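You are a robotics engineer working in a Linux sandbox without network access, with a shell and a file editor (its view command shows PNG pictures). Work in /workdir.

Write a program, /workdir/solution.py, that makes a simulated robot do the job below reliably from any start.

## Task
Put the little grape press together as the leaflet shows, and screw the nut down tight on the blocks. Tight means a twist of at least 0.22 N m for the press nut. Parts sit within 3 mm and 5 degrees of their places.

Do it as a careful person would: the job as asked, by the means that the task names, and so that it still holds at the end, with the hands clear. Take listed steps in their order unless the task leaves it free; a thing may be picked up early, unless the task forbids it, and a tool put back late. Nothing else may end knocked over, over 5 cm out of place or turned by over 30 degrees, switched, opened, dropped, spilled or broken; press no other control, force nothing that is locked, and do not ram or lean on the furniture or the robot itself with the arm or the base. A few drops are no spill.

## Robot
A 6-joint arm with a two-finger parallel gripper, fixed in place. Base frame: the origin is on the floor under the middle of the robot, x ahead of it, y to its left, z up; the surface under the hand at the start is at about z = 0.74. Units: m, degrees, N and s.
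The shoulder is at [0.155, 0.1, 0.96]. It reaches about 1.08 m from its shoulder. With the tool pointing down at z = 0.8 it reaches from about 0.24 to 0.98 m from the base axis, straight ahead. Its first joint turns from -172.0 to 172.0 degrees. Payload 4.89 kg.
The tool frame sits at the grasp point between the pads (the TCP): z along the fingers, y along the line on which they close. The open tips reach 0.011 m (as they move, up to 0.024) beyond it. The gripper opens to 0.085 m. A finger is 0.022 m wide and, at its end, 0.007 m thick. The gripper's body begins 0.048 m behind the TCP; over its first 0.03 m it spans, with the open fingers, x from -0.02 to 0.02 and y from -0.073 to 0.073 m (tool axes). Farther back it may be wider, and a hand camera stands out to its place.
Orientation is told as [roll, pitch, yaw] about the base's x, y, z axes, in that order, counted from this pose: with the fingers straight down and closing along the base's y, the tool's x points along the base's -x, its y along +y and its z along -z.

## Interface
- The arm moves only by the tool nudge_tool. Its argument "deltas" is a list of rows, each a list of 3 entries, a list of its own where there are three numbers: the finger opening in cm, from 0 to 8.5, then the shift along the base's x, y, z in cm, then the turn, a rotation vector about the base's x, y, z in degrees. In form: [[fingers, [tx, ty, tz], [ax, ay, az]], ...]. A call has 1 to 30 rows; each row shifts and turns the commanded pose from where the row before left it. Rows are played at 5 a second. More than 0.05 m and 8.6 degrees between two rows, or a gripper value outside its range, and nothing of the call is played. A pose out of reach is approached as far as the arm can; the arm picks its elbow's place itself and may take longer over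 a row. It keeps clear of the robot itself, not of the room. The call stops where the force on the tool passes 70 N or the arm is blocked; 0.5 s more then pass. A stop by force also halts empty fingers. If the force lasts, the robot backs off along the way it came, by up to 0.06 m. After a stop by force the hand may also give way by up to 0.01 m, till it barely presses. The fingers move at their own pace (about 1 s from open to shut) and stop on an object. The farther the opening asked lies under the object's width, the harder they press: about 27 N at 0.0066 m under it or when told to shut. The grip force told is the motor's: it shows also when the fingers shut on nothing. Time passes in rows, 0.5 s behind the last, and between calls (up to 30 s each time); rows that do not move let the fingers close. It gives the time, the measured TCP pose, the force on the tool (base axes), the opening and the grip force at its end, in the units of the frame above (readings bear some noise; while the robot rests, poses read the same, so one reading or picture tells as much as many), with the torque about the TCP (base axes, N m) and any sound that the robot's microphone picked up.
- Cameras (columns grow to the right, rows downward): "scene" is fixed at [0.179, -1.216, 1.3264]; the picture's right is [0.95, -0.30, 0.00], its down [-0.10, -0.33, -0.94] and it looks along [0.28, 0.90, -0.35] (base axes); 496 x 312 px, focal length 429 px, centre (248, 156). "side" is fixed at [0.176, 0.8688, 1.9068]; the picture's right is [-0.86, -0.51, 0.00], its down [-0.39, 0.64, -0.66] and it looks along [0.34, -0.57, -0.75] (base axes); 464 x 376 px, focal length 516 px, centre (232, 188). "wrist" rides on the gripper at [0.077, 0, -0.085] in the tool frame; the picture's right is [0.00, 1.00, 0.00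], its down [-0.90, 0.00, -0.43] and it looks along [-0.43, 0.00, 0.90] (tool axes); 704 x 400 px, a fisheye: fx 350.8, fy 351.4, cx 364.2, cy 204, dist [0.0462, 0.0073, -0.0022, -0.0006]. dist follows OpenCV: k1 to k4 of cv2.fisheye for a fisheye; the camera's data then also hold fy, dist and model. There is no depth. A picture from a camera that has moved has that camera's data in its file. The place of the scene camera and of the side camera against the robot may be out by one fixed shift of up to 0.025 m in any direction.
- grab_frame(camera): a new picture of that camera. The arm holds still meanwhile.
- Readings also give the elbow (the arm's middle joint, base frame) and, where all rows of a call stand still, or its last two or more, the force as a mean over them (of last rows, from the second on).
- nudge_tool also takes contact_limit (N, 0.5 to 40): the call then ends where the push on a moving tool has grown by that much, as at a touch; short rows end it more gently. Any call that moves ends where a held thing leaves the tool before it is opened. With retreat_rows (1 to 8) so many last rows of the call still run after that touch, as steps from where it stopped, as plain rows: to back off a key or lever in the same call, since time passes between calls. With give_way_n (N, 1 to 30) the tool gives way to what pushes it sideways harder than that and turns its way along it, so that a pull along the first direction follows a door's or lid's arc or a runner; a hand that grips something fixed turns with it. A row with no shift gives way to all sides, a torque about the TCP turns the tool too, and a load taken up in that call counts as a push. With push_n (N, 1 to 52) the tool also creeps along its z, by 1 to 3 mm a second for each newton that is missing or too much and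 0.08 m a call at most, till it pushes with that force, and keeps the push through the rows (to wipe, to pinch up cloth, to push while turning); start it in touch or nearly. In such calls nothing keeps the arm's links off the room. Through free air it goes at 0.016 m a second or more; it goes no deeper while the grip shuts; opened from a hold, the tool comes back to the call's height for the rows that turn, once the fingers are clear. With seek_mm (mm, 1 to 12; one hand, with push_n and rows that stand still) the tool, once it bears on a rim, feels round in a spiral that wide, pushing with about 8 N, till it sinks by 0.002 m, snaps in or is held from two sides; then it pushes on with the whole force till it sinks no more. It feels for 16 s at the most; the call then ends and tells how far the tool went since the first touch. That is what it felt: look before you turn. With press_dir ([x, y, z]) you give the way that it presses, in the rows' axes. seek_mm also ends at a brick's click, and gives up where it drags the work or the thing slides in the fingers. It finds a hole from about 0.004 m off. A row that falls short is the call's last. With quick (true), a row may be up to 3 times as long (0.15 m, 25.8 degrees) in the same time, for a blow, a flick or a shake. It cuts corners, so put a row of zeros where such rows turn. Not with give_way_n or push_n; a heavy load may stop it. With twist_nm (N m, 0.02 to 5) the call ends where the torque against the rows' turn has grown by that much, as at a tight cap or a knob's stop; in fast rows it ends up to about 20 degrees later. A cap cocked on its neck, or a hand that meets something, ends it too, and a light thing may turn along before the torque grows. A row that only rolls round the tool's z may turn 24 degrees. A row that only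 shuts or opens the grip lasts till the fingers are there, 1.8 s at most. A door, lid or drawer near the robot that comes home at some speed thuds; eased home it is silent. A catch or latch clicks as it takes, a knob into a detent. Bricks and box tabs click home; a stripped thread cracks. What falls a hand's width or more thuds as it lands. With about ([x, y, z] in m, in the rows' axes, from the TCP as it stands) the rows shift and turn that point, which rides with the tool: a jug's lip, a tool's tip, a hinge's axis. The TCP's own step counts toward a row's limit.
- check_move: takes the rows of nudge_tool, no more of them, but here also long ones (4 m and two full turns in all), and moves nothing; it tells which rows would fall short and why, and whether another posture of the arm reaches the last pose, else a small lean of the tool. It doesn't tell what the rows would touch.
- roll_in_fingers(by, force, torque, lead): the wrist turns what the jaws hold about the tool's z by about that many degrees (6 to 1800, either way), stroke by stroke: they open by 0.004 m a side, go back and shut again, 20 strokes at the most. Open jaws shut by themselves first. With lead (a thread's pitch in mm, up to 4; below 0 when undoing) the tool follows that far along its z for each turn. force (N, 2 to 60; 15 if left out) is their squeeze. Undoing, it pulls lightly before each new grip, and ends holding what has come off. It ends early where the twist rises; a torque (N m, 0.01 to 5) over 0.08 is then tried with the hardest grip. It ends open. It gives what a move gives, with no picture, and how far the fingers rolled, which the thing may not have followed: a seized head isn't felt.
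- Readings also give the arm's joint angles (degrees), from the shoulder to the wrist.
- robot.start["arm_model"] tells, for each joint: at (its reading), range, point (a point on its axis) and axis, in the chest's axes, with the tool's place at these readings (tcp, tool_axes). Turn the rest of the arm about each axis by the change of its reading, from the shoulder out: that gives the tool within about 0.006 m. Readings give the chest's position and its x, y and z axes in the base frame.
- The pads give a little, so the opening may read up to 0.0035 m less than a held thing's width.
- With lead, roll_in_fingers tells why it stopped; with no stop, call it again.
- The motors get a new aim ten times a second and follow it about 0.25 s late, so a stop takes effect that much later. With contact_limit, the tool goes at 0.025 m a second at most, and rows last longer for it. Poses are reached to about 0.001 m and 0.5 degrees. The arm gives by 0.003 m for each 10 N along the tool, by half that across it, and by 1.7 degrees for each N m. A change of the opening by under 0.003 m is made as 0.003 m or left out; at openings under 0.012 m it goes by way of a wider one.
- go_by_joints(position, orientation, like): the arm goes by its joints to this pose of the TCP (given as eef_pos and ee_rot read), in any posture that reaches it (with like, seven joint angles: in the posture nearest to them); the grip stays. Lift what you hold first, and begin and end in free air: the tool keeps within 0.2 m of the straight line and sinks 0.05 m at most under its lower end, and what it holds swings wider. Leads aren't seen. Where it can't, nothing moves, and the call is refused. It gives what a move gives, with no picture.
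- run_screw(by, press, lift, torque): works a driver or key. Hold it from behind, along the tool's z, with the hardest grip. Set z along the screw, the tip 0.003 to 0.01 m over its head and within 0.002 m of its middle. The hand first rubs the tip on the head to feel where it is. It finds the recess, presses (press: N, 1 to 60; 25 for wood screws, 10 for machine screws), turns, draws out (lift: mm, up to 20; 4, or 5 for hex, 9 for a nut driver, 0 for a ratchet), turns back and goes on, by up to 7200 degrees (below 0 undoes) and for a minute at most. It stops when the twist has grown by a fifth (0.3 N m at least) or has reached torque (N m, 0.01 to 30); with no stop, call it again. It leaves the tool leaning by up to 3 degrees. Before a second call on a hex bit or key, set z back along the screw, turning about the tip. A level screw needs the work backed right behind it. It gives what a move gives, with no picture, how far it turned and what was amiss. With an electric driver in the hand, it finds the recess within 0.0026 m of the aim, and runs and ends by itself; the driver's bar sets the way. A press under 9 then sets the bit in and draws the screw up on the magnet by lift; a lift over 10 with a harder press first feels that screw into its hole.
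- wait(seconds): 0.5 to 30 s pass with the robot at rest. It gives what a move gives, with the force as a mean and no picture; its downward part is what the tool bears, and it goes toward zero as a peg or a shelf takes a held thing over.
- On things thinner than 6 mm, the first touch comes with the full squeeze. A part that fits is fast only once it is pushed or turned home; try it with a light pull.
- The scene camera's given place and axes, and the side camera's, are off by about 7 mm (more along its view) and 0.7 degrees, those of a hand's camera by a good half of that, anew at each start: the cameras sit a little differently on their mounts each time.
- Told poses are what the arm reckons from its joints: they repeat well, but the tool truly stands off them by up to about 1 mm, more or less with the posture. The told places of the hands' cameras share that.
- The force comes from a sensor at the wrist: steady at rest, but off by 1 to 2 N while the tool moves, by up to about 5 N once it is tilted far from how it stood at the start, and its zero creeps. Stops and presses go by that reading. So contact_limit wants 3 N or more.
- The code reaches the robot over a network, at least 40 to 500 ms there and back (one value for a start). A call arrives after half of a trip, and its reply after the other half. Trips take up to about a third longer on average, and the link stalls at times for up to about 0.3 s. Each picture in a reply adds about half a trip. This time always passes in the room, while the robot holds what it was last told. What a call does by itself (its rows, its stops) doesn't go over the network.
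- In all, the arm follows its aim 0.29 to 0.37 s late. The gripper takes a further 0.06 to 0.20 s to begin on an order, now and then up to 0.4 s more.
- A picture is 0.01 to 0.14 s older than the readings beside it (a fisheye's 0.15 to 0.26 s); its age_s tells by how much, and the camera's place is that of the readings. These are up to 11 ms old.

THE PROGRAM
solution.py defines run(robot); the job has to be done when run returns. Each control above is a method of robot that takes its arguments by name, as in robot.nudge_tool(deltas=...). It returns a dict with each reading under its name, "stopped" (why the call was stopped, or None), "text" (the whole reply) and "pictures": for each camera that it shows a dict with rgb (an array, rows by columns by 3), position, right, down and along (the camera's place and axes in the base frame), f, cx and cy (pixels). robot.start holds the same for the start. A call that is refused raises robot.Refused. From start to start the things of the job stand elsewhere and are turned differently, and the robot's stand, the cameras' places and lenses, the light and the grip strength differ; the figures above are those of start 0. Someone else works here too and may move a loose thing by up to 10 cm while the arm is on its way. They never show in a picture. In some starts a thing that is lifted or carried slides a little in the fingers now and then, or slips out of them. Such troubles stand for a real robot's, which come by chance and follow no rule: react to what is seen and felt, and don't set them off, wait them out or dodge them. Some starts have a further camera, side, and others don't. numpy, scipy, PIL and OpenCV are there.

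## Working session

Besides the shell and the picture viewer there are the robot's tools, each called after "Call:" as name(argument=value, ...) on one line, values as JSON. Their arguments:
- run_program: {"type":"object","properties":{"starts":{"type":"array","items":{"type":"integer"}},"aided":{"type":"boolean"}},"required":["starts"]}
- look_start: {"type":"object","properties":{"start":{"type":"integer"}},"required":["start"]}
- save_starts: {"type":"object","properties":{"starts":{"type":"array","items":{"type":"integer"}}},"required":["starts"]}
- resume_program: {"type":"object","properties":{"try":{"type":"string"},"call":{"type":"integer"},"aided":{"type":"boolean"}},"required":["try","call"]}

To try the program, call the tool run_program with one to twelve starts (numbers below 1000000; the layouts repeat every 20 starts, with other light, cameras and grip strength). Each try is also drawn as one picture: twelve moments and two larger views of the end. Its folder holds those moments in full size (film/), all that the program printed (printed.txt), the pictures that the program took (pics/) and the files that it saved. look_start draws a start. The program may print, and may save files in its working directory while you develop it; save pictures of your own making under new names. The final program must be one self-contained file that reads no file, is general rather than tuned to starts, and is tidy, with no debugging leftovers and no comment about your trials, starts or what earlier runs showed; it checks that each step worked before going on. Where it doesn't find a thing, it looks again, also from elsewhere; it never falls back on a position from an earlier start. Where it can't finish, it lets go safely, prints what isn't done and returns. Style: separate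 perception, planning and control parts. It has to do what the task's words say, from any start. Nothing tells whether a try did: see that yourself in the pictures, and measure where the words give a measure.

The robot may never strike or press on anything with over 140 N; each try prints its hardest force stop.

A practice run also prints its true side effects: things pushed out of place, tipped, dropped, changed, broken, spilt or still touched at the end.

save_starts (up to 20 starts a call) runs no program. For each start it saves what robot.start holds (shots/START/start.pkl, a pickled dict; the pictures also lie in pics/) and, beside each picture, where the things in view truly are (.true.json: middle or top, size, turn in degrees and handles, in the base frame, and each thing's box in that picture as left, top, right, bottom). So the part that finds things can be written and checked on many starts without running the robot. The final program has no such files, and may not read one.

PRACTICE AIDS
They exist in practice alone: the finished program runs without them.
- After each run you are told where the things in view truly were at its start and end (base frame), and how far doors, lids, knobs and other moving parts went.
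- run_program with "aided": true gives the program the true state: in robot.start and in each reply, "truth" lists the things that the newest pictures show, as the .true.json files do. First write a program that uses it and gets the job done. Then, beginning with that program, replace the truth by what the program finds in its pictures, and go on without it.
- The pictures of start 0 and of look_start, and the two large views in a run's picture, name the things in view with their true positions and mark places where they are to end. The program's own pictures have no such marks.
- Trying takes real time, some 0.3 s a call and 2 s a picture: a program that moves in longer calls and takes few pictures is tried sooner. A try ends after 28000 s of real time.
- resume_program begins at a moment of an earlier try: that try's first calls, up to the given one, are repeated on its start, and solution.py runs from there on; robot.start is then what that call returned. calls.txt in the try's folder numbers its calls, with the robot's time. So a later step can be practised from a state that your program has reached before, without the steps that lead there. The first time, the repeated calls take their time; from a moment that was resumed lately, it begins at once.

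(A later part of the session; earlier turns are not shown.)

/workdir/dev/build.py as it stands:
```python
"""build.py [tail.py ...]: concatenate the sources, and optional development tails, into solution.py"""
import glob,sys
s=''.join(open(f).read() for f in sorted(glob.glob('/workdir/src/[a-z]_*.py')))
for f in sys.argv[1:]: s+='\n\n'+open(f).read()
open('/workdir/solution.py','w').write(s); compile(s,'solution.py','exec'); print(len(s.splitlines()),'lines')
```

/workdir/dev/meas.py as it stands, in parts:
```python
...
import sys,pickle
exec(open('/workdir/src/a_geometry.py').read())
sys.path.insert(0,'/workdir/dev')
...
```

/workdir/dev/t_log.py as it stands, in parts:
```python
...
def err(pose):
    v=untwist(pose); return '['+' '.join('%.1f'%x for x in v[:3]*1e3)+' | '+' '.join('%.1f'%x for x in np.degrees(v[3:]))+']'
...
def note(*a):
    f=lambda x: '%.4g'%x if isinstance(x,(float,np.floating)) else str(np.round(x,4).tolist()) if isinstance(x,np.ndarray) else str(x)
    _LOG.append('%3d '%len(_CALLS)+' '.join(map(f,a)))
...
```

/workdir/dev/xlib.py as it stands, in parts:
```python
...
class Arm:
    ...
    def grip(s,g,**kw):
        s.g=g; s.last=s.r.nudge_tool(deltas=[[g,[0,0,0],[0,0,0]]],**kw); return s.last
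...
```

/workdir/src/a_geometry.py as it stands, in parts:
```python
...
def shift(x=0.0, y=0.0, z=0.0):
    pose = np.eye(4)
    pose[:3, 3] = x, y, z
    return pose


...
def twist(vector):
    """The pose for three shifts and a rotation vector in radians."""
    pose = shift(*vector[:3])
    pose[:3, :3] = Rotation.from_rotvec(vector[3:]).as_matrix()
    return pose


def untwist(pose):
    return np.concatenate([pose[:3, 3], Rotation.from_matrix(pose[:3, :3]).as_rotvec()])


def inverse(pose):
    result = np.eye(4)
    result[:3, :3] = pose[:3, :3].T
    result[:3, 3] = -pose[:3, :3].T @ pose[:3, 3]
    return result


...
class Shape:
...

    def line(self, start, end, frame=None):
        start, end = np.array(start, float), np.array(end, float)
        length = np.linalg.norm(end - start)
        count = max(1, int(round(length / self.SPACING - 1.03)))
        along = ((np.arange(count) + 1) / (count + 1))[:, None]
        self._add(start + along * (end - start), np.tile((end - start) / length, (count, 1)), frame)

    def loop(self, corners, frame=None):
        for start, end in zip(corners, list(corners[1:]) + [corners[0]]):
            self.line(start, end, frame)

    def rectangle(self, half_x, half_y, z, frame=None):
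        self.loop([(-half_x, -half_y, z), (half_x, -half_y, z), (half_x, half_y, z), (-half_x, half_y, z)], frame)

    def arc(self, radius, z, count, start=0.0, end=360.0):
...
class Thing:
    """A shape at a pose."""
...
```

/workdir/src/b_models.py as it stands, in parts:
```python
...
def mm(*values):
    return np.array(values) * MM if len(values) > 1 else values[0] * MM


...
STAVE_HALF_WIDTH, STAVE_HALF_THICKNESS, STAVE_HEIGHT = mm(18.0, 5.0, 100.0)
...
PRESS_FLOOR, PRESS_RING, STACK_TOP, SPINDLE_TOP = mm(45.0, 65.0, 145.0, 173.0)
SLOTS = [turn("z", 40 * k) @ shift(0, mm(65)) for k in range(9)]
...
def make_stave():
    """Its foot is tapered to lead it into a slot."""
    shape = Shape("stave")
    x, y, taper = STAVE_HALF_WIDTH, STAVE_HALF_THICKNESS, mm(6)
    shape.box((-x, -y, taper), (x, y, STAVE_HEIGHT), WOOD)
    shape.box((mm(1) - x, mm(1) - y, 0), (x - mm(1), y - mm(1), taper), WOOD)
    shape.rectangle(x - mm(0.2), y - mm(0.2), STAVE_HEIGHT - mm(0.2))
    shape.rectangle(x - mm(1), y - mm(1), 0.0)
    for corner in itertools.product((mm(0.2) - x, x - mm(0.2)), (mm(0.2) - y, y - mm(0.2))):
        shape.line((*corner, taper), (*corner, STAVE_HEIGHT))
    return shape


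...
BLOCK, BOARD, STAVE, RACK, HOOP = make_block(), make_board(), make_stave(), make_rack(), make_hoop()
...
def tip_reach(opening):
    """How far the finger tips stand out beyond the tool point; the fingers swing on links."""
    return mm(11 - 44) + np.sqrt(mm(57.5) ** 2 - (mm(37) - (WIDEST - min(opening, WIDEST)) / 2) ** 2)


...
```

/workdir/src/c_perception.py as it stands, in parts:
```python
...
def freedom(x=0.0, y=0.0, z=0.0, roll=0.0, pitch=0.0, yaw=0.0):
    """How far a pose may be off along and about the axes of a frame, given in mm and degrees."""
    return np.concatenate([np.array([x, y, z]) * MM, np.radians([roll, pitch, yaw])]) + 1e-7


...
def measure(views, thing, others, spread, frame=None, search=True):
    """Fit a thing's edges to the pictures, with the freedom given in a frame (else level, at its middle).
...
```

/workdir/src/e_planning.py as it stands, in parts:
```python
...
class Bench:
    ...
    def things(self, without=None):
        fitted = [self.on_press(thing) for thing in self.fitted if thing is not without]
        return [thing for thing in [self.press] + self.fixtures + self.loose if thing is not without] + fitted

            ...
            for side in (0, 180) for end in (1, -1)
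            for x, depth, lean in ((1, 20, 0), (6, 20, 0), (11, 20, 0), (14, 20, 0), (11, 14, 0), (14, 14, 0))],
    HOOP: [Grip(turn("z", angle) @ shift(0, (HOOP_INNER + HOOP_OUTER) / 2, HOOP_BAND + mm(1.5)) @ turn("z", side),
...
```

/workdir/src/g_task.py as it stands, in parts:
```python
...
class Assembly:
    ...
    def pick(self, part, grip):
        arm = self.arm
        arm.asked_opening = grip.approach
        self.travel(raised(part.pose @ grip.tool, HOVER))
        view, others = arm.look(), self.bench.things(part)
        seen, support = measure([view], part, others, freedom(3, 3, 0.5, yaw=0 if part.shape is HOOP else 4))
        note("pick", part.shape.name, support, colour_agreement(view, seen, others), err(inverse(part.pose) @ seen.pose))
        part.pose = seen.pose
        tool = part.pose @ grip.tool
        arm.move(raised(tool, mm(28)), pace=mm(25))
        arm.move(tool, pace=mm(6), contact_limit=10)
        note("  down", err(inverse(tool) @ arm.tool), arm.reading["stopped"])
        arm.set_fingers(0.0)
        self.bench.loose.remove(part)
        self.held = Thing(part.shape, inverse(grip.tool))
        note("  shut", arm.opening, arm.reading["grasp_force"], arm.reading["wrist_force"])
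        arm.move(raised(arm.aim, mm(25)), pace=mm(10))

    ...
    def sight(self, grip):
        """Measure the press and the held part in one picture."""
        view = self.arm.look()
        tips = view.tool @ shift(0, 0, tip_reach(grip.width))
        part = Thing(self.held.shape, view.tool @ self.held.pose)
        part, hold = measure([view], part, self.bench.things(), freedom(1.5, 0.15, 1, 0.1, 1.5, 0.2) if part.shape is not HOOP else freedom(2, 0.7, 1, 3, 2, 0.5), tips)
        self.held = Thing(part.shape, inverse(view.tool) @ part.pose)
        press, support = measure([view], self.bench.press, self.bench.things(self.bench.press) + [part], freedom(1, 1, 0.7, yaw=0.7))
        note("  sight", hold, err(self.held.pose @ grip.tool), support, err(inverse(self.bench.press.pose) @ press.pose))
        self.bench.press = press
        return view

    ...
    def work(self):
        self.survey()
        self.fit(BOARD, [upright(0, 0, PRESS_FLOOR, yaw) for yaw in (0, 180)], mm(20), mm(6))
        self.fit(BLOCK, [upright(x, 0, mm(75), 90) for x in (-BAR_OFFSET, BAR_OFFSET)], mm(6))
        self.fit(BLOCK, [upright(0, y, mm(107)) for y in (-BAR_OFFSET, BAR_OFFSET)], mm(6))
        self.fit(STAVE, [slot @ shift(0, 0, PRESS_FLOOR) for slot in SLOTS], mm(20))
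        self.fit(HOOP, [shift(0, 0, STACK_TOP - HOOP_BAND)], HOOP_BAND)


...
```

View /workdir/tmp/v.png

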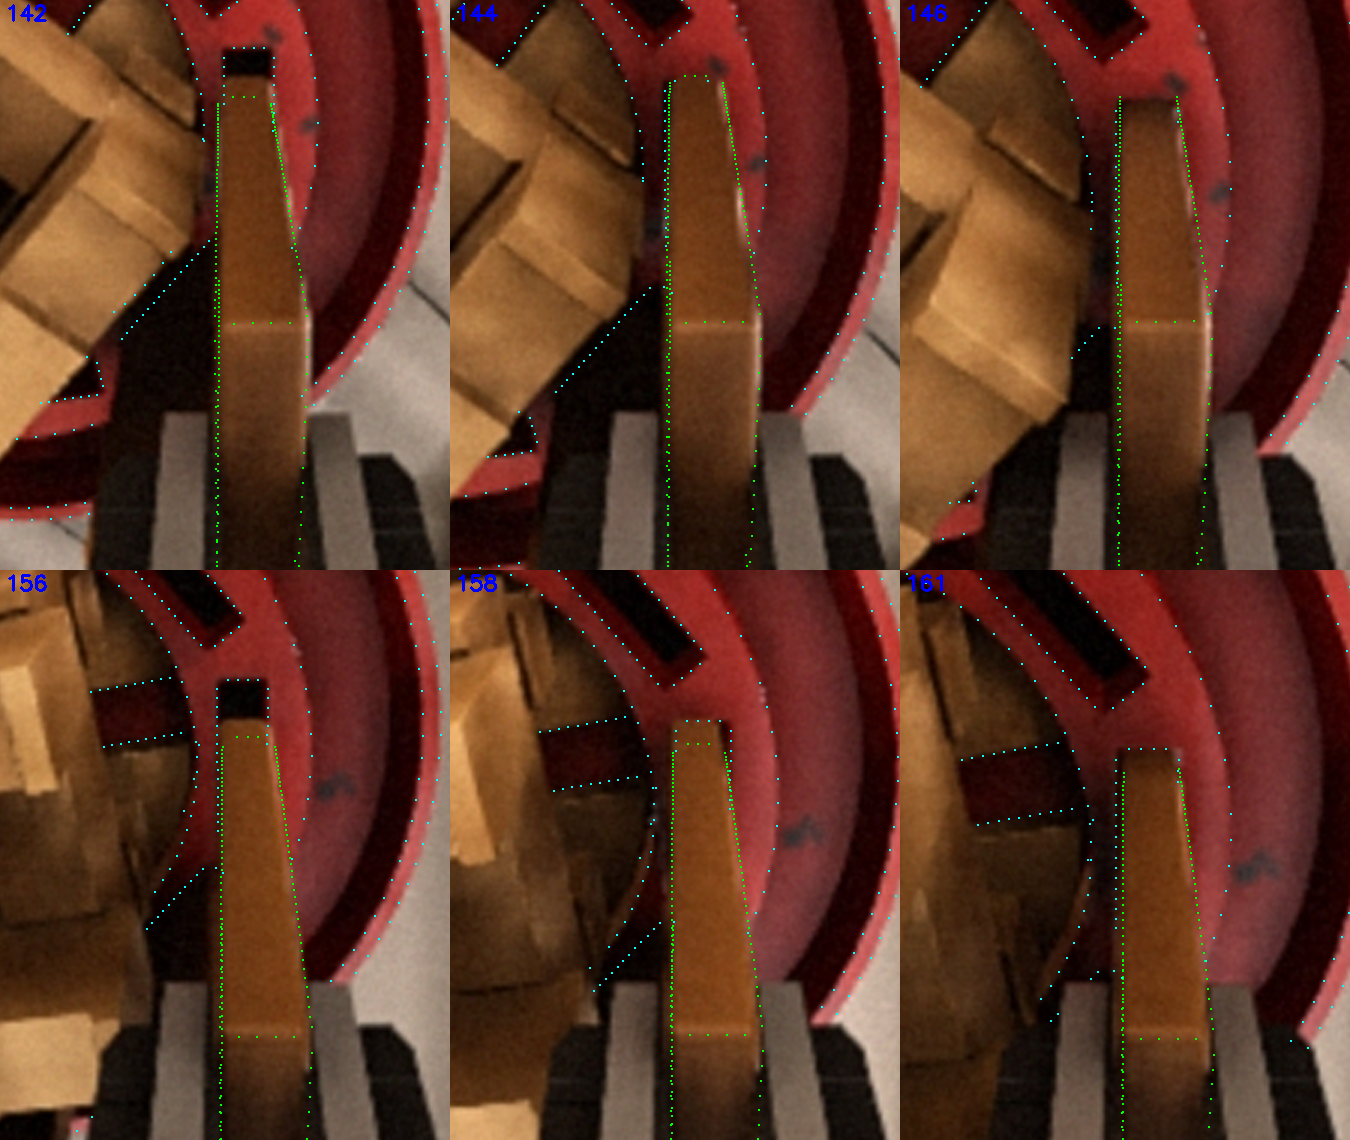

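```bash
cd /workdir && python3 - <<'E'
p='src/a_geometry.py'; s=open(p).read()
s=s.replace("""    def line(self, start, end, frame=None):
        start, end = np.array(start, float), np.array(end, float)
        length = np.linalg.norm(end - start)
        count = max(1, int(round(length / self.SPACING - 1.03)))
""","""    def line(self, start, end, frame=None, count=None):
        start, end = np.array(start, float), np.array(end, float)
        length = np.linalg.norm(end - start)
        count = count or max(1, int(round(length / self.SPACING - 1.03)))
""")
s=s.replace("""    def loop(self, corners, frame=None):
        for start, end in zip(corners, list(corners[1:]) + [corners[0]]):
            self.line(start, end, frame)

    def rectangle(self, half_x, half_y, z, frame=None):
        self.loop([(-half_x, -half_y, z), (half_x, -half_y, z), (half_x, half_y, z), (-half_x, half_y, z)], frame)
""","""    def loop(self, corners, frame=None, count=None):
        for start, end in zip(corners, list(corners[1:]) + [corners[0]]):
            self.line(start, end, frame, count)

    def rectangle(self, half_x, half_y, z, frame=None, count=None):
        self.loop([(-half_x, -half_y, z), (half_x, -half_y, z), (half_x, half_y, z), (-half_x, half_y, z)], frame, count)
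""")
open(p,'w').write(s)
p='src/b_models.py'; s=open(p).read()
s=s.replace("""    shape.rectangle(x - mm(0.2), y - mm(0.2), STAVE_HEIGHT - mm(0.2))
    shape.rectangle(x - mm(1), y - mm(1), 0.0)
""","""    shape.rectangle(x - mm(0.2), y - mm(0.2), STAVE_HEIGHT - mm(0.2), count=12)
    shape.rectangle(x - mm(1), y - mm(1), 0.0, count=12)
""").replace("shape.line((*corner, taper), (*corner, STAVE_HEIGHT))","shape.line((*corner, taper), (*corner, STAVE_HEIGHT), count=10)")
s=s.replace('''"""Its foot is tapered to lead it into a slot."""''','''"""Its foot is tapered to lead it into a slot. The short edges get as many points as the long ones."""''')
open(p,'w').write(s)
p='src/e_planning.py'; s=open(p).read()
s=s.replace("(11, 20, 0), (14, 20, 0), (11, 14, 0), (14, 14, 0))","(11, 20, 0), (14, 16, 0), (17, 16, 0))")
open(p,'w').write(s)
p='src/g_task.py'; s=open(p).read()
s=s.replace("""        self.held = Thing(part.shape, inverse(grip.tool))
""","""        tips = shift(0, 0, tip_reach(grip.width))
        slide = untwist(inverse(arm.tool @ tips) @ tool @ tips) * (1, 0, 1, 0, 1, 0)
        self.held = Thing(part.shape, tips @ twist(slide) @ inverse(tips) @ inverse(grip.tool))
""")
a=s.index("        part, hold = measure([view], part"); b=s.index("        press, support = measure([view], self.bench.press")
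s=s[:a]+"""        hoop = part.shape is HOOP
        near, hold = measure([view], part, self.bench.things(), freedom(0.3, 0.1, 0.3, 0.1, 0.2, 0.1) if not hoop else freedom(1, 0.5, 1, 2, 1, 0.5), tips, search=hoop)
        far, loose = measure([view], part, self.bench.things(), freedom(2, 0.1, 3, 0.1, 3, 0.1) if not hoop else freedom(2, 0.7, 2, 4, 4, 2), tips)
        note("  wide", loose, err(inverse(tips) @ far.pose @ inverse(part.pose) @ tips))
        part = near if hold > loose - 0.15 else far
        self.held = Thing(part.shape, inverse(view.tool) @ part.pose)
"""+s[b:]
s=s.replace("[slot @ shift(0, 0, PRESS_FLOOR) for slot in SLOTS]","[SLOTS[k] @ shift(0, 0, PRESS_FLOOR) for k in (3, 6, 1, 8, 2, 7, 4, 5, 0)]")
open(p,'w').write(s)
E
python3 dev/build.py dev/t_log.py
```

```text
1330 lines
```

Call:
run_program(starts=[3,0,1,6], aided=true)

```text
start 3: the program ran to its end; ended at 553 s after 268 calls; force stops 0; side effects: none; picture: runs/012_start3/film.png
truly, at the start (base frame, m): grape press middle [0.729, 0.006, 0.827], turned 4.0 degrees; half board middle [0.526, -0.214, 0.758], turned -173.0 degrees; half board middle [0.5, -0.43, 0.758], turned -35.0 degrees; notched block middle [0.457, -0.023, 0.759], turned 106.0 degrees; notched block middle [0.485, -0.319, 0.759], turned 18.0 degrees; notched block middle [0.817, -0.26, 0.759], turned -125.0 degrees; notched block middle [0.625, -0.396, 0.759], turned -74.0 degrees; oak stave middle [0.462, 0.286, 0.798], turned -93.0 degrees; oak stave middle [0.46, 0.234, 0.798], turned -93.0 degrees; oak stave middle [0.457, 0.182, 0.798], turned -93.0 degrees; oak stave middle [0.507, 0.284, 0.798], turned -93.0 degrees; oak stave middle [0.505, 0.232, 0.798], turned -93.0 degrees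; oak stave middle [0.502, 0.18, 0.798], turned -93.0 degrees; oak stave middle [0.552, 0.281, 0.798], turned -93.0 degrees; oak stave middle [0.549, 0.229, 0.798], turned -93.0 degrees; oak stave middle [0.547, 0.177, 0.798], turned -93.0 degrees
truly, at the end (base frame, m): grape press middle [0.729, 0.006, 0.827], turned 4.0 degrees; half board middle [0.73, -0.011, 0.803], turned -177.0 degrees; half board middle [0.727, 0.051, 0.803], turned 3.0 degrees; notched block middle [0.701, 0.018, 0.834], turned 93.0 degrees; notched block middle [0.756, 0.022, 0.834], turned 94.0 degrees; notched block middle [0.731, -0.008, 0.866], turned -176.0 degrees; notched block middle [0.727, 0.048, 0.866], turned 3.0 degrees; oak stave middle [0.766, 0.072, 0.835], turned -37.0 degrees; oak stave middle [0.787, -0.009, 0.835], turned 64.0 degrees; oak stave middle [0.674, -0.016, 0.835], turned 124.0 degrees; oak stave middle [0.71, -0.043, 0.835], turned 163.0 degrees; oak stave middle [0.663, 0.027, 0.835], turned -96.0 degrees; oak stave middle [0.684, 0.066, 0.835], turned 43.0 degrees; oak stave middle [0.725, 0.085, 0.835], turned -176.0 degrees; oak stave middle [0.755, -0.04, 0.835], turned -157.0 degrees; oak stave middle [0.792, 0.035, 0.835], turned -76.0 degrees

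start 0: the program ran to its end; ended at 683 s after 275 calls; force stops 0; side effects: gp stave6 on the floor; picture: runs/012_start0/film.png
truly, at the start (base frame, m): grape press middle [0.575, 0.011, 0.827], turned 4.0 degrees; half board middle [0.386, 0.067, 0.758], turned 128.0 degrees; half board middle [0.583, -0.351, 0.758], turned -131.0 degrees; notched block middle [0.593, -0.215, 0.759], turned 111.0 degrees; notched block middle [0.431, -0.241, 0.759], turned 130.0 degrees; notched block middle [0.787, -0.06, 0.759], turned 78.0 degrees; notched block middle [0.793, -0.345, 0.759], turned 130.0 degrees; oak stave middle [0.479, 0.317, 0.798], turned -93.0 degrees; oak stave middle [0.476, 0.265, 0.798], turned -93.0 degrees; oak stave middle [0.473, 0.213, 0.798], turned -93.0 degrees; oak stave middle [0.524, 0.314, 0.798], turned -93.0 degrees; oak stave middle [0.521, 0.262, 0.798], turned -93.0 degrees; oak stave middle [0.518, 0.21, 0.798], turned -93.0 degrees; oak stave middle [0.568, 0.312, 0.798], turned -93.0 degrees; oak stave middle [0.566, 0.26, 0.798], turned -93.0 degrees; oak stave middle [0.563, 0.208, 0.798], turned -93.0 degrees
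truly, at the end (base frame, m): grape press middle [0.575, 0.011, 0.827], turned 4.0 degrees; half board middle [0.578, -0.008, 0.803], turned -174.0 degrees; half board middle [0.573, 0.054, 0.803], turned 4.0 degrees; notched block middle [0.582, -0.212, 0.759], turned 97.0 degrees; notched block middle [0.508, -0.215, 0.749], turned 166.0 degrees; notched block middle [0.578, 0.086, 0.829], turned -69.0 degrees; notched block middle [0.527, 0.018, 0.825], turned -129.0 degrees; oak stave middle [0.612, 0.076, 0.835], turned -36.0 degrees; oak stave middle [0.633, -0.005, 0.835], turned 64.0 degrees; oak stave middle [0.47, -0.071, 0.777], turned 128.0 degrees; oak stave middle [0.556, -0.038, 0.835], turned 163.0 degrees; oak stave middle [0.508, 0.078, 0.811], turned -50.0 degrees; oak stave middle [0.529, 0.071, 0.835], turned -135.0 degrees; oak stave middle [0.363, 0.202, 0.018], turned 16.0 degrees; oak stave middle [0.601, -0.036, 0.835], turned -156.0 degrees; oak stave middle [0.637, 0.04, 0.835], turned -76.0 degrees

start 1: the program ran to its end; ended at 568 s after 263 calls; force stops 0; side effects: none; picture: runs/012_start1/film.png
truly, at the start (base frame, m): grape press middle [0.485, 0.05, 0.827], turned 179.0 degrees; half board middle [0.723, -0.038, 0.758], turned -1.0 degrees; half board middle [0.484, -0.162, 0.758], turned -95.0 degrees; notched block middle [0.467, -0.29, 0.759], turned 76.0 degrees; notched block middle [0.74, 0.035, 0.759], turned -17.0 degrees; notched block middle [0.692, -0.349, 0.759], turned 152.0 degrees; notched block middle [0.602, -0.427, 0.759], turned -155.0 degrees; oak stave middle [0.43, 0.341, 0.798], turned -80.0 degrees; oak stave middle [0.439, 0.29, 0.798], turned -80.0 degrees;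 oak stave middle [0.448, 0.239, 0.798], turned -80.0 degrees; oak stave middle [0.474, 0.349, 0.798], turned -80.0 degrees; oak stave middle [0.483, 0.298, 0.798], turned -80.0 degrees; oak stave middle [0.492, 0.247, 0.798], turned -80.0 degrees; oak stave middle [0.519, 0.357, 0.798], turned -80.0 degrees; oak stave middle [0.528, 0.306, 0.798], turned -80.0 degrees; oak stave middle [0.537, 0.255, 0.798], turned -80.0 degrees
truly, at the end (base frame, m): grape press middle [0.485, 0.05, 0.827], turned 179.0 degrees; half board middle [0.485, 0.006, 0.803], turned 179.0 degrees; half board middle [0.486, 0.068, 0.803], turned 0.0 degrees; notched block middle [0.457, 0.037, 0.834], turned 89.0 degrees; notched block middle [0.513, 0.036, 0.834], turned -90.0 degrees; notched block middle [0.484, 0.009, 0.866], turned 180.0 degrees; notched block middle [0.485, 0.065, 0.866], turned 180.0 degrees; oak stave middle [0.443, -0.012, 0.835], turned -41.0 degrees; oak stave middle [0.442, 0.271, 0.798], turned -80.0 degrees; oak stave middle [0.541, 0.069, 0.835], turned -61.0 degrees; oak stave middle [0.508, 0.098, 0.835], turned -21.0 degrees; oak stave middle [0.548, 0.026, 0.835], turned -101.0 degrees; oak stave middle [0.526, -0.013, 0.835], turned -141.0 degrees; oak stave middle [0.484, -0.028, 0.835], turned 179.0 degrees; oak stave middle [0.415, 0.101, 0.808], turned -50.0 degrees; oak stave middle [0.421, 0.026, 0.835], turned -81.0 degrees

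start 6: the program ran to its end; ended at 619 s after 265 calls; force stops 0; side effects: none; picture: runs/012_start6/film.png
truly, at the start (base frame, m): grape press middle [0.801, -0.075, 0.827], turned 94.0 degrees; half board middle [0.598, -0.085, 0.758], turned -35.0 degrees; half board middle [0.732, -0.294, 0.758], turned 16.0 degrees; notched block middle [0.583, -0.429, 0.759], turned -85.0 degrees; notched block middle [0.574, -0.316, 0.759], turned 117.0 degrees; notched block middle [0.679, -0.428, 0.759], turned -88.0 degrees; notched block middle [0.859, -0.273, 0.759], turned 36.0 degrees; oak stave middle [0.635, 0.246, 0.798], turned -90.0 degrees; oak stave middle [0.635, 0.194, 0.798], turned -90.0 degrees; oak stave middle [0.635, 0.142, 0.798], turned -90.0 degrees; oak stave middle [0.68, 0.246, 0.798], turned -90.0 degrees; oak stave middle [0.68, 0.194, 0.798], turned -90.0 degrees; oak stave middle [0.68, 0.142, 0.798], turned -90.0 degrees; oak stave middle [0.725, 0.245, 0.798], turned -90.0 degrees; oak stave middle [0.725, 0.193, 0.798], turned -90.0 degrees; oak stave middle [0.725, 0.142, 0.798], turned -90.0 degrees
truly, at the end (base frame, m): grape press middle [0.801, -0.075, 0.827], turned 94.0 degrees; half board middle [0.819, -0.073, 0.803], turned -86.0 degrees; half board middle [0.757, -0.077, 0.803], turned 94.0 degrees; notched block middle [0.791, -0.103, 0.834], turned 3.0 degrees; notched block middle [0.786, -0.047, 0.834], turned -176.0 degrees; notched block middle [0.761, -0.077, 0.866], turned -87.0 degrees; notched block middle [0.817, -0.074, 0.866], turned 94.0 degrees; oak stave middle [0.741, -0.121, 0.835], turned -46.0 degrees; oak stave middle [0.816, -0.017, 0.835], turned 154.0 degrees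; oak stave middle [0.824, -0.129, 0.835], turned -146.0 degrees; oak stave middle [0.773, -0.012, 0.835], turned -166.0 degrees; oak stave middle [0.781, -0.14, 0.835], turned 174.0 degrees; oak stave middle [0.736, -0.037, 0.835], turned -126.0 degrees; oak stave middle [0.723, -0.08, 0.835], turned -86.0 degrees; oak stave middle [0.848, -0.049, 0.835], turned -66.0 degrees; oak stave middle [0.85, -0.094, 0.835], turned -106.0 degrees
```

```bash
cd /workdir && for s in 3 6; do echo == $s; tail -16 runs/012_start$s/log.txt | cut -c1-170; done; echo == 0; head -75 runs/012_start0/log.txt | cut -c1-150
```

```text
== 3
252   sight 0.725 [-0.1 0.1 1.9 | -0.0 -0.0 0.0] 0.945 [0.2 -0.3 0.2 | 0.0 0.0 0.0]
252   seated [1.1 0.1 -1.1 | 0.1 -1.0 -0.3]
254 plan hoop 2.844 [60.9 35.2 17.0 | 0.0 0.0 -60.0]
256 pick hoop 0.8717 0.9768 [-1.4 -1.5 -0.2 | 0.0 0.0 -0.0]
258   down [0.6 0.0 0.0 | 0.1 -0.1 -0.1] None
259   shut 0.016 32.9 [0.4, 0.4, 0.8]
262   wide 0.8257 [0.6 0.5 -0.9 | -0.5 -0.4 0.8]
262   sight 0.8355 [0.8 0.3 -0.6 | -0.4 -0.2 0.3] 0.951 [-0.3 0.3 -0.1 | 0.0 0.0 0.0]
264   wide 0.8224 [0.0 0.1 -0.3 | -0.1 -0.0 0.0]
264   sight 0.8191 [0.8 0.3 -0.9 | -0.5 -0.2 0.4] 0.933 [0.0 0.0 -0.0 | 0.0 0.0 -0.0]
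264   above [0.2 0.3 20.3 | -0.0 -0.2 -0.5]
265   touch [0.3 0.5 0.8 | -0.1 -0.2 -0.3] stopped in row 16: the force on the tool changed by as much as was asked; the commanded pose now lies on the row's line, as far
266   wide 0.8582 [0.0 0.1 -0.3 | -0.2 0.0 0.0]
266   sight 0.8618 [0.8 0.3 -1.1 | -0.7 -0.2 0.4] 0.907 [0.1 -0.2 0.0 | 0.0 0.0 -0.1]
266   seated [0.7 0.9 0.8 | 0.1 -0.3 -0.4]
268 cpu 52.55
== 6
249   sight 0.4595 [-6.5 0.0 3.1 | -0.0 7.8 0.0] 0.896 [-0.0 0.0 0.2 | 0.0 0.0 -0.2]
249   seated [7.6 -0.1 -2.3 | -0.1 -6.9 -0.0]
251 plan hoop 2.834 [60.9 35.2 17.0 | 0.0 0.0 -60.0]
253 pick hoop 0.8324 0.9755 [2.3 -0.1 0.2 | 0.0 0.0 0.0]
255   down [0.0 -0.2 0.1 | -0.0 -0.1 -0.2] None
256   shut 0.0168 31.6 [0.1, -0.9, 1.4]
259   wide 0.7085 [0.3 1.2 -0.7 | -0.0 0.2 0.5]
259   sight 0.6792 [0.6 1.1 -0.5 | 0.1 0.1 0.2] 0.9073 [0.3 1.0 -0.5 | 0.0 0.0 0.0]
261   wide 0.7534 [-0.0 0.3 -0.7 | -0.2 0.1 0.0]
261   sight 0.7568 [0.6 1.3 -0.9 | -0.0 0.2 0.2] 0.8901 [0.4 0.1 0.0 | 0.0 0.0 0.2]
261   above [-0.0 -0.5 20.4 | 0.3 -0.1 -0.2]
262   touch [-0.2 -0.7 1.4 | 0.2 0.1 -0.2] stopped in row 16: the force on the tool changed by as much as was asked; the commanded pose now lies on the row's line, as far
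263   wide 0.8148 [0.0 0.1 -0.6 | -0.2 -0.1 0.0]
263   sight 0.8333 [0.6 1.3 -1.2 | -0.1 0.2 0.2] 0.8521 [-0.3 -0.3 -0.1 | 0.0 0.0 -0.2]
263   seated [0.0 -0.4 1.2 | 0.0 -0.1 -0.1]
265 cpu 49.34
== 0
 34 calibrated 0.8626 [0.5739, 0.0239, 0.7381] 3.683 [0.0022, -0.0038, 0.0032, 0.0048, 0.0061, 0.0017]
 34 rack 0.612 [0.521, 0.2622, 0.7377] 86.8 ['hoop', 'nut', 'half board', 'half board', 'block', 'block', 'block', 'block']
 34 plan half board 5.267 [-20.0 28.0 24.0 | -23.5 -0.0 178.5]
 37 pick half board 0.7626 0.9924 [-2.8 -1.3 0.0 | 0.0 0.0 -2.4]
 39   down [-0.6 -0.4 -0.2 | -0.0 0.1 0.1] None
 40   shut 0.0181 26.8 [0.1, 0.1, 0.5]
 43   wide 0.3775 [-0.1 0.0 0.4 | -0.0 0.7 -0.0]
 43   sight 0.3793 [0.6 0.0 0.4 | -0.0 -0.1 0.0] 0.8078 [0.4 0.5 0.7 | 0.0 0.0 -0.1]
 45   wide 0.3707 [-0.2 0.0 0.3 | -0.0 1.2 -0.0]
 45   sight 0.402 [0.6 0.1 0.6 | -0.0 -0.1 0.0] 0.8523 [-0.4 -0.1 0.2 | 0.0 0.0 0.1]
 45   above [-0.6 0.2 24.0 | 0.2 0.0 -0.1]
 46   touch [-0.4 -0.4 -1.6 | 0.2 0.0 -0.1] None [-0.1, 0.3, 1.0]
 47   wide 0.3793 [-0.2 0.0 0.2 | -0.0 -0.5 0.0]
 47   sight 0.3382 [0.5 0.1 0.7 | -0.1 -0.2 0.0] 0.8595 [0.6 0.5 0.4 | 0.0 0.0 0.0]
 47   seated [-0.5 0.3 -2.2 | 0.2 0.1 -0.1]
 49 plan half board 5.939 [20.0 28.0 24.0 | 0.0 15.0 0.0]
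 52 pick half board 0.8123 0.966 [-1.2 1.2 0.0 | 0.0 0.0 -1.3]
 54   down [0.0 0.2 0.4 | 0.0 0.1 -0.1] None
 55   shut 0.0181 26.7 [0.1, 0.5, 1.2]
 59   wide 0.3614 [1.6 0.0 -2.0 | -0.0 0.1 -0.0]
 59   sight 0.3119 [-0.2 0.0 -0.2 | -0.0 -0.1 0.0] 0.9342 [-0.7 -0.5 -0.3 | 0.0 0.0 0.1]
 61   wide 0.2941 [1.2 -0.0 -1.0 | 0.0 1.2 -0.0]
 61   sight 0.2759 [-0.2 0.0 0.0 | -0.0 -0.1 0.0] 0.9184 [0.0 -0.0 0.2 | 0.0 0.0 -0.0]
 61   above [0.5 -0.3 24.7 | -0.2 -0.1 -0.3]
 62   touch [0.6 0.2 -1.5 | -0.2 -0.0 -0.2] None [-0.2, -0.3, -0.1]
 63   wide 0.3922 [1.4 0.0 -1.4 | -0.0 1.4 -0.0]
 63   sight 0.3892 [-0.3 0.1 0.0 | -0.0 -0.1 0.1] 0.8942 [0.4 0.2 0.1 | 0.0 0.0 0.0]
 63   seated [0.7 -0.3 -1.9 | -0.2 -0.1 -0.3]
 65 plan block 1.716 [-20.0 0.0 16.0 | -23.5 -0.0 178.5]
 67 pick block 0.7658 0.971 [0.1 -1.1 0.2 | 0.0 0.0 -0.7]
 69   down [-0.3 0.0 0.1 | -0.1 -0.1 -0.1] None
 70   shut 0.0181 27.3 [0.1, -0.8, 0.3]
 72 !! nudge_tool stopped in row 7: the held thing left the tool; the commanded pose is now the measured one []
 73   wide 0.1383 [1.0 -0.0 -1.1 | -0.0 0.3 0.0]
 73   sight 0.1413 [0.4 -0.0 -0.1 | -0.0 0.2 -0.0] 0.8147 [1.4 -0.2 0.2 | 0.0 0.0 -0.1]
 76   wide 0.375 [-5.8 0.0 4.7 | -0.0 -5.4 0.0]
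 76   sight 0.3043 [0.5 0.0 -0.1 | 0.0 0.2 0.0] 0.8804 [-0.9 -0.7 -0.4 | 0.0 0.0 0.1]
 76   above [0.9 -1.0 11.2 | 0.1 0.1 -0.1]
 77   touch [-0.4 0.2 -1.6 | 0.2 0.1 -0.0] None [0.2, -0.3, 0.5]
 78   wide 0.3556 [-2.6 -0.0 2.1 | -0.0 -0.2 0.0]
 78   sight 0.2935 [0.4 0.0 -0.1 | 0.0 0.2 0.0] 0.921 [-0.2 -0.1 -0.1 | 0.0 0.0 0.0]
 78   seated [-0.6 0.0 -1.8 | 0.2 0.1 -0.1]
 80 plan block 1.778 [-20.0 0.0 16.0 | -23.5 -0.0 178.5]
 82 pick block 0.7484 0.9666 [-0.0 -0.4 0.4 | 0.0 0.0 0.3]
 84   down [-0.2 -0.3 -0.2 | -0.1 0.1 -0.3] None
 85   shut 0.0181 27.1 [0.3, -0.3, 0.7]
 87 !! nudge_tool stopped in row 10: the held thing left the tool; the commanded pose is now the measured one []
 88   wide 0.2453 [7.0 0.0 -2.2 | 0.0 -0.6 0.0]
 88   sight 0.1739 [0.3 -0.0 0.1 | -0.0 -0.1 -0.0] 0.9545 [1.0 1.3 0.2 | 0.0 0.0 -0.0]
 91   wide 0.4545 [-5.5 -0.0 3.6 | -0.0 -4.1 -0.0]
 91   sight 0.2065 [-3.4 -0.0 3.9 | -0.0 -4.3 -0.0] 0.9134 [-1.1 -1.1 -0.2 | 0.0 0.0 -0.0]
 91   above [-4.5 -1.7 4.9 | -0.0 4.3 0.0]
 92   touch [0.0 -0.1 -2.0 | -0.0 -0.1 0.1] None [0.2, -0.2, 0.5]
 93   wide 0.5116 [-2.5 -0.0 -2.6 | -0.0 2.9 -0.0]
 93   sight 0.3295 [-6.9 -0.1 1.5 | -0.0 -1.4 -0.0] 0.9264 [0.3 0.3 -0.0 | 0.0 0.0 -0.1]
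 93   seated [-2.6 -0.1 0.2 | -0.1 -3.1 0.2]
 95 plan block 2.142 [20.0 0.0 16.0 | 0.0 15.0 0.0]
 98 pick block 0.7925 0.9828 [3.5 0.3 0.3 | 0.0 0.0 -1.8]
100   down [-0.1 0.1 0.0 | 0.0 -0.0 -0.1] None
101   shut 0.0181 27 [-0.8, 0.7, -0.1]
104   wide 0.584 [0.6 -0.0 -0.8 | -0.0 0.8 -0.0]
104   sight 0.392 [0.4 -0.0 -0.8 | -0.0 0.8 -0.0] 0.9276 [-0.8 0.2 -0.1 | 0.0 0.0 0.1]
106   wide 0.568 [-0.0 -0.0 0.0 | -0.0 -0.1 0.0]
106   sight 0.568 [0.4 -0.0 -0.8 | -0.0 0.8 -0.0] 0.9421 [0.0 0.2 -0.0 | 0.0 0.0 -0.1]
106   above [0.6 0.0 11.0 | -0.1 0.2 -0.3]
107   touch [0.2 0.2 -1.8 | -0.1 0.2 -0.3] None [-0.1, 0.0, -0.5]
108   wide 0.5397 [-0.0 -0.0 -0.0 | -0.0 -0.0 -0.0]
108   sight 0.5397 [0.4 -0.0 -0.8 | -0.0 0.8 -0.0] 0.9418 [0.2 0.1 0.1 | 0.0 0.0 0.0]
108   seated [0.6 -0.1 -2.0 | -0.1 0.2 -0.3]
110 plan block 2.682 [20.0 0.0 16.0 | 23.5 0.0 178.5]
112 pick block 0.8366 0.9789 [-1.0 -1.7 0.2 | 0.0 0.0 -0.8]
114   down [0.2 -0.1 -0.3 | 0.2 -0.2 -0.1] None
115   shut 0.0181 27.1 [-0.1, 0.2, 0.5]
118   wide 0.4909 [0.3 0.0 0.3 | 0.0 4.4 -0.0]
118   sight 0.3099 [-1.6 0.0 0.7 | 0.0 4.5 -0.0] 0.898 [0.1 0.1 -0.1 | 0.0 0.0 -0.1]
```

View /workdir/runs/012_start3/film.png

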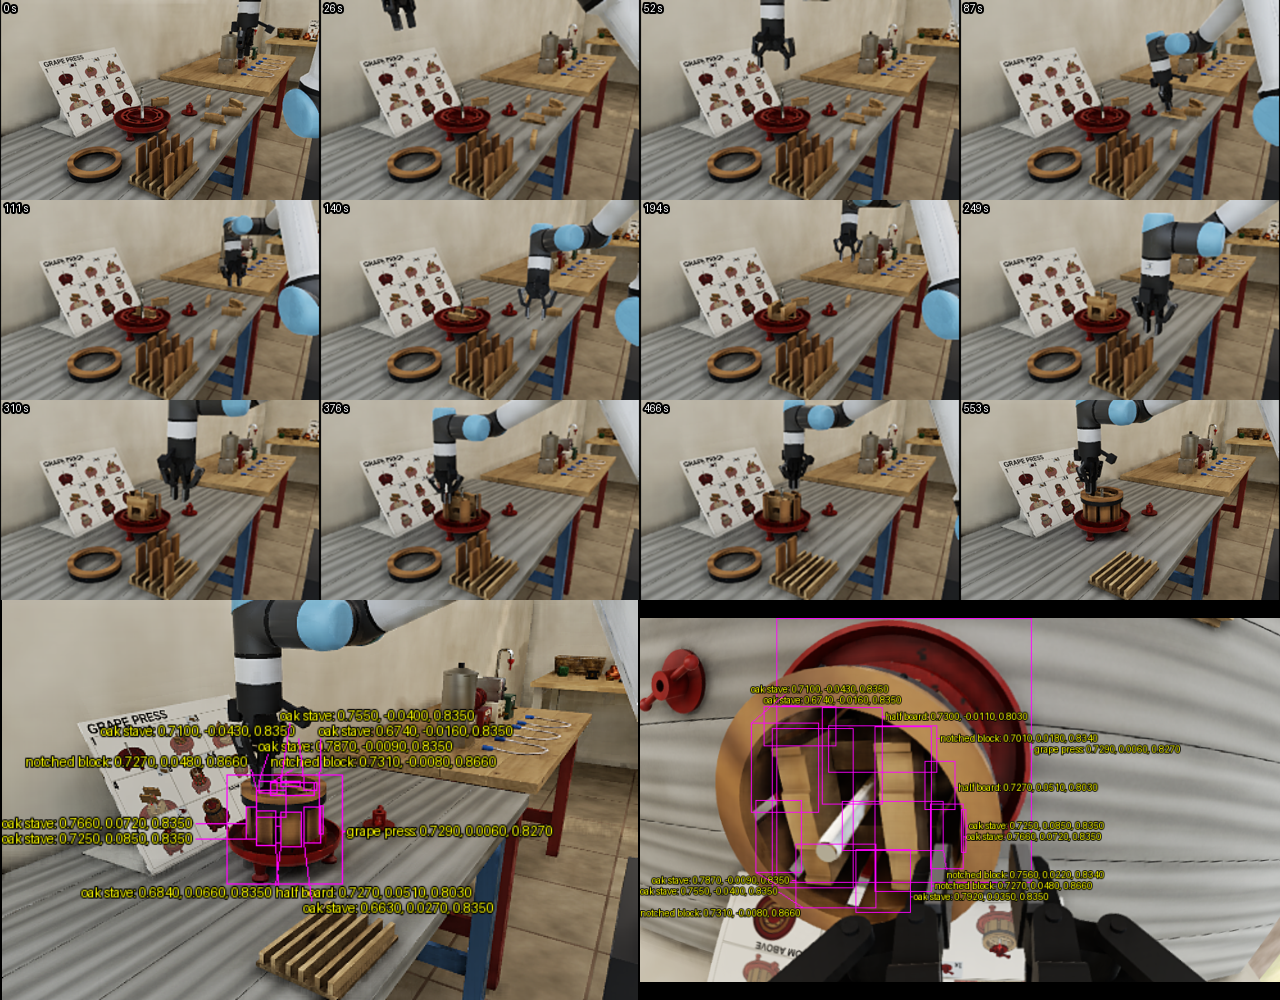

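```bash
cd /workdir && cat > dev/slips.py <<'E'
import sys,pickle,numpy as np
for d in sys.argv[1:]:
    st,calls=pickle.load(open(f'/workdir/runs/{d}/rec.pkl','rb')); print('==',d)
    prev=st; shut=None; n=0
    for i,(name,kw,r) in enumerate(calls):
        if name=='nudge_tool' and 'eef_pos' in r:
            op=kw['deltas'][0][0]
            if op==0 and shut is None: shut=(i+1,r['time_s'],np.array(r['eef_pos']),r['gripper_width'],r['grasp_force']); n+=1
            if op>0: shut=None
            snd=[l for l in r['text'].splitlines() if 'sound' in l or 'thud' in l]
            if shut and (r['stopped'] and 'left the tool' in r['stopped'] or (r['gripper_width']<shut[3]-0.002 and prev['gripper_width']>shut[3]-.002 and i+1>shut[0])) or snd:
                print(i+1,'pick#',n,'shut at',shut and shut[0],shut and round(shut[3],4),shut and shut[4],'dt %.1f'%(r['time_s']-shut[1]) if shut else '', 'moved',np.round((np.array(r['eef_pos'])-shut[2])*1e3) if shut else '','w',r['gripper_width'],(r['stopped'] or '')[:45],'rows',len(kw['deltas']),snd)
            prev=r
E
python3 dev/slips.py 012_start0 012_start1 012_start3 012_start6; python3 - <<'E'
import pickle
st,calls=pickle.load(open('/workdir/runs/012_start0/rec.pkl','rb'))
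for i in (71,72): print(calls[i-1][1]); print(calls[i-1][2]['text'])
E
```

```text
== 012_start0
72 pick# 3 shut at 70 0.0181 27.3 dt 3.8 moved [  0.   0. 189.] w 0.0 stopped in row 7: the held thing left the too rows 22 []
87 pick# 4 shut at 85 0.0181 27.1 dt 4.5 moved [  1.  51. 200.] w 0.0 stopped in row 10: the held thing left the to rows 21 ['heard: thud']
262 pick# 15 shut at None None None  moved  w 0.042  rows 16 ['heard: thud']
== 012_start1
140 pick# 8 shut at 139 0.01 38.9 dt 1.7 moved [ 0.  0. 25.] w 0.0 stopped in row 4: the held thing left the too rows 4 []
255 pick# 16 shut at 254 0.0 29.0 dt 1.0 moved [-1.  1. 14.] w 0.0 stopped in row 3: the held thing left the too rows 4 []
== 012_start3
== 012_start6
{'deltas': [[0.0, [0.0, 0.0, 0.48573942479459564], [-4.487829392709257e-11, -3.665787860003501e-11, 9.396830160438477e-16]], [0.0, [0.0, 0.0, 0.764260575205411], [0.0, 0.0, 0.0]], [0.0, [0.0, 0.0, 0.7642605752053999], [0.0, 0.0, 0.0]], [0.0, [0.0, 0.0, 0.48573942479459564], [0.0, 0.0, 0.0]]]}
time_s: 162.1
eef_pos: [0.4492, -0.2607, 0.8027]
ee_rot: [-0.2, 15.1, -50.6]
wrist_force: [0.1, -0.3, -0.7]
torque: [0.04, 0.01, -0.03]
gripper_width: 0.0181
grasp_force: 26.8
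joint angles: [-50.4, 21.5, 0.0, 116.9, 123.3, 90.2, 0.2]
elbow: [0.1651, -0.115, 1.356]
joints allow a turn about the tool's z of: [170.0, -170.0]
chest position: [0.0002, -0.0001, 0.9599]
chest axes: [[1.0, 0.0, 0.0], [0.0, 1.0, 0.0], [0.0, 0.0, 1.0]]
{'deltas': [[0.0, [0.0, 0.0, 1.7378518862646408], [-4.473229005975204e-11, -3.6841770427953606e-11, -5.160889694911544e-15]], [0.0, [0.0, 0.0, 2.3117649608956237], [0.0, 0.0, 0.0]], [0.0, [0.0, 0.0, 3.027422859267248], [0.0, 0.0, 0.0]], [0.0, [0.0, 0.0, 3.3459205871449904], [0.0, 0.0, 0.0]], [0.0, [0.0, 0.0, 3.027422859267248], [0.0, 0.0, 0.0]], [0.0, [0.0, 0.0, 2.3117649608956237], [0.0, 0.0, 0.0]], [0.0, [0.0, 0.0, 1.7378518862646408], [0.0, 0.0, 0.0]], [0.0, [0.6662177388247592, 1.7286989008631959, 0.0], [-0.17047415207080574, -0.08710839003532991, -2.3948882272183893]], [0.0, [0.7900987183663333, 2.050144729593531, 0.0], [-0.17108921490312096, -0.09137988221298869, -2.8426415323814735]], [0.0, [0.9905423538242308, 2.5702550060210854, 0.0], [-0.16679860464141272, -0.09627866890025724, -3.5668648027443184]], [0.0, [1.1909859892821284, 3.0903652824486425, 0.0], [-0.1302013410913632, -0.08889890278457549, -4.291961152819994]], [0.0, [1.314866968823697, 3.4118111111789777, 0.0], [-0.05439281355702729, -0.06426808891337302, -4.740810974666645]], [0.0, [1.314866968823697, 3.411811111178975, 0.0], [0.039510303078972436, -0.02898491050647626, -4.741302755360834]], [0.0, [1.1909859892821228, 3.0903652824486456, 0.0], [0.11691898143169259, 0.003954149736947175, -4.2932553477129325]], [0.0, [0.9905423538242308, 2.570255006021088, 0.0], [0.15600915770536886, 0.02501321515445475, -3.5685553790310323]], [0.0, [0.7900987183663388, 2.050144729593531, 0.0], [0.16269426232489334, 0.034036036460297445, -2.84438958765385]], [0.0, [0.6662177388247592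, 1.728698900863193, 0.0], [0.16354988807545084, 0.03839793427509909, -2.396637540394509]], [0.0, [0.0, -3.903127820947816e-16, -1.8048200525155877], [-4.657784373434332e-11, -3.0388016690989473e-12, -6.446039012091483e-16]], [0.0, [0.0, -6.505213034913027e-16, -2.839697049629264], [1.7674685121368798e-11, 1.1528816153583288e-12, 1.7517472443369725e-16]], [0.0, [0.0, -6.505213034913027e-16, -2.839697049629264], [1.7670019811212214e-11, 1.152487343581446e-12, 4.0151069570600193e-16]], [0.0, [0.0, -3.903127820947816e-16, -1.8048200525155877], [1.1233933940432676e-11, 7.326507617220074e-13, -3.3424395007033145e-17]], [0.0, [0.0, 0.0, 0.0], [0.0, 0.0, 0.0]]]}
time_s: 164.3
eef_pos: [0.4491, -0.2609, 0.9663]
ee_rot: [-0.2, 15.0, -50.6]
wrist_force: [0.1, -0.6, -0.2]
torque: [0.09, 0.02, -0.03]
gripper_width: 0.0
grasp_force: 20.8
joint angles: [-50.4, 7.5, 0.0, 105.9, 98.3, 90.1, 0.2]
elbow: [0.101, -0.038, 1.3811]
joints allow a turn about the tool's z of: [170.0, -170.0]
chest position: [0.0002, -0.0001, 0.9599]
chest axes: [[1.0, 0.0, 0.0], [0.0, 1.0, 0.0], [0.0, 0.0, 1.0]]
stopped in row 7: the held thing left the tool; the commanded pose is now the measured one
```

```bash
cd /workdir && grep -n "" runs/012_start1/log.txt | sed -n 90,400p | grep -E "plan|pick|shut|touch|seek|!!" | cut -c1-130 | head -60
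```

```text
90:130   touch [-0.1 0.0 -2.3 | 0.2 -0.0 -0.1] None [0.7, 0.5, 0.3]
94:133 plan stave 6.053 [-17.0 0.0 84.0 | 0.0 0.0 0.0]
95:136 pick stave 0.764 0.4331 [-0.2 1.2 -0.1 | 0.0 0.0 1.7]
97:139   shut 0.01 38.9 [0.2, 0.4, 0.7]
98:140 !! nudge_tool stopped in row 4: the held thing left the tool; the commanded pose is now the measured one []
104:145   touch [0.7 -0.2 -2.2 | 0.0 0.0 -0.0] None [0.5, 0.1, 0.6]
108:148 plan stave 5.555 [-17.0 0.0 84.0 | 0.0 0.0 0.0]
109:150 pick stave 0.622 1 [-0.3 0.6 -0.1 | 0.0 0.0 -2.4]
111:153   shut 0.01 38.4 [0.8, 0.3, 0.5]
117:159   touch [0.2 -0.6 -1.5 | -0.2 -0.0 0.1] None [0.4, 0.2, 2.9]
121:162 plan stave 5.303 [-17.0 0.0 84.0 | 0.0 0.0 180.0]
122:164 pick stave 0.7097 0.4206 [0.3 0.4 0.1 | 0.0 0.0 -1.8]
124:167   shut 0.01 38.4 [0.6, 0.6, 1.0]
130:173   touch [0.1 -0.3 -2.3 | -0.2 -0.2 -0.2] None [0.9, -0.1, 0.5]
134:176 plan stave 1.484 [1.0 0.0 80.0 | 0.0 0.0 0.0]
135:178 pick stave 0.6757 1 [-0.5 1.0 -0.0 | 0.0 0.0 -1.0]
137:181   shut 0.01 38.9 [0.6, -0.1, 0.3]
143:187   touch [0.0 0.5 -0.4 | 0.1 0.0 0.1] None [0.5, 0.1, 3.0]
147:190 plan stave 1.294 [1.0 0.0 80.0 | 0.0 0.0 180.0]
148:193 pick stave 0.7727 0.9977 [-0.6 0.1 0.0 | 0.0 0.0 1.1]
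150:196   shut 0.01 38.7 [0.9, 0.0, 0.5]
156:202   touch [-0.8 -0.1 -1.9 | -0.2 -0.0 0.2] None [0.1, -0.3, 0.3]
160:205 plan stave 2.213 [6.0 0.0 80.0 | 0.0 0.0 180.0]
161:207 pick stave 0.7317 0.9929 [-0.3 -0.2 0.1 | 0.0 0.0 -1.0]
163:210   shut 0.01 39.2 [0.6, 0.0, 1.0]
169:216   touch [-0.3 0.4 -1.2 | -0.1 -0.1 -0.1] None [0.7, -0.4, 2.8]
173:219 plan stave 2.225 [6.0 0.0 80.0 | 0.0 0.0 0.0]
174:221 pick stave 0.8857 0.518 [-0.3 0.7 -0.0 | 0.0 0.0 -0.8]
176:224   shut 0.01 38.3 [0.6, 0.4, 1.0]
182:230   touch [-0.2 -0.3 20.1 | 0.1 0.0 0.1] stopped in row 8: the force on the tool changed by as much as was asked; the comman
183:231   seek [1.4 -0.3 20.0 | 0.0 0.4 0.7] None [-2.2, -1.1, 8.2] chest axes: [[1.0, 0.0, 0.0002], [0.0, 1.0, 0.0], [-0.0002, 0.
187:234 plan stave 1.295 [1.0 0.0 80.0 | 0.0 0.0 0.0]
188:236 pick stave 0.7568 0.9776 [-0.8 0.8 -0.1 | 0.0 0.0 -0.0]
190:239   shut 0.01 38.6 [0.0, -0.2, 1.4]
196:246   touch [0.4 -0.3 -1.7 | -0.1 -0.0 0.1] None [-0.3, -0.1, 1.4]
200:249 plan hoop 2.827 [0.0 70.3 17.0 | 0.0 0.0 0.0]
201:251 pick hoop 0.8548 0.9742 [-1.4 1.9 0.3 | 0.0 0.0 -0.0]
203:254   shut 0 29 [0.8, -0.8, 4.7]
204:255 !! nudge_tool stopped in row 3: the held thing left the tool; the commanded pose is now the measured one []
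210:260   touch [0.4 0.1 -2.0 | 0.1 -0.1 0.0] None [0.8, 0.1, 0.4]
```

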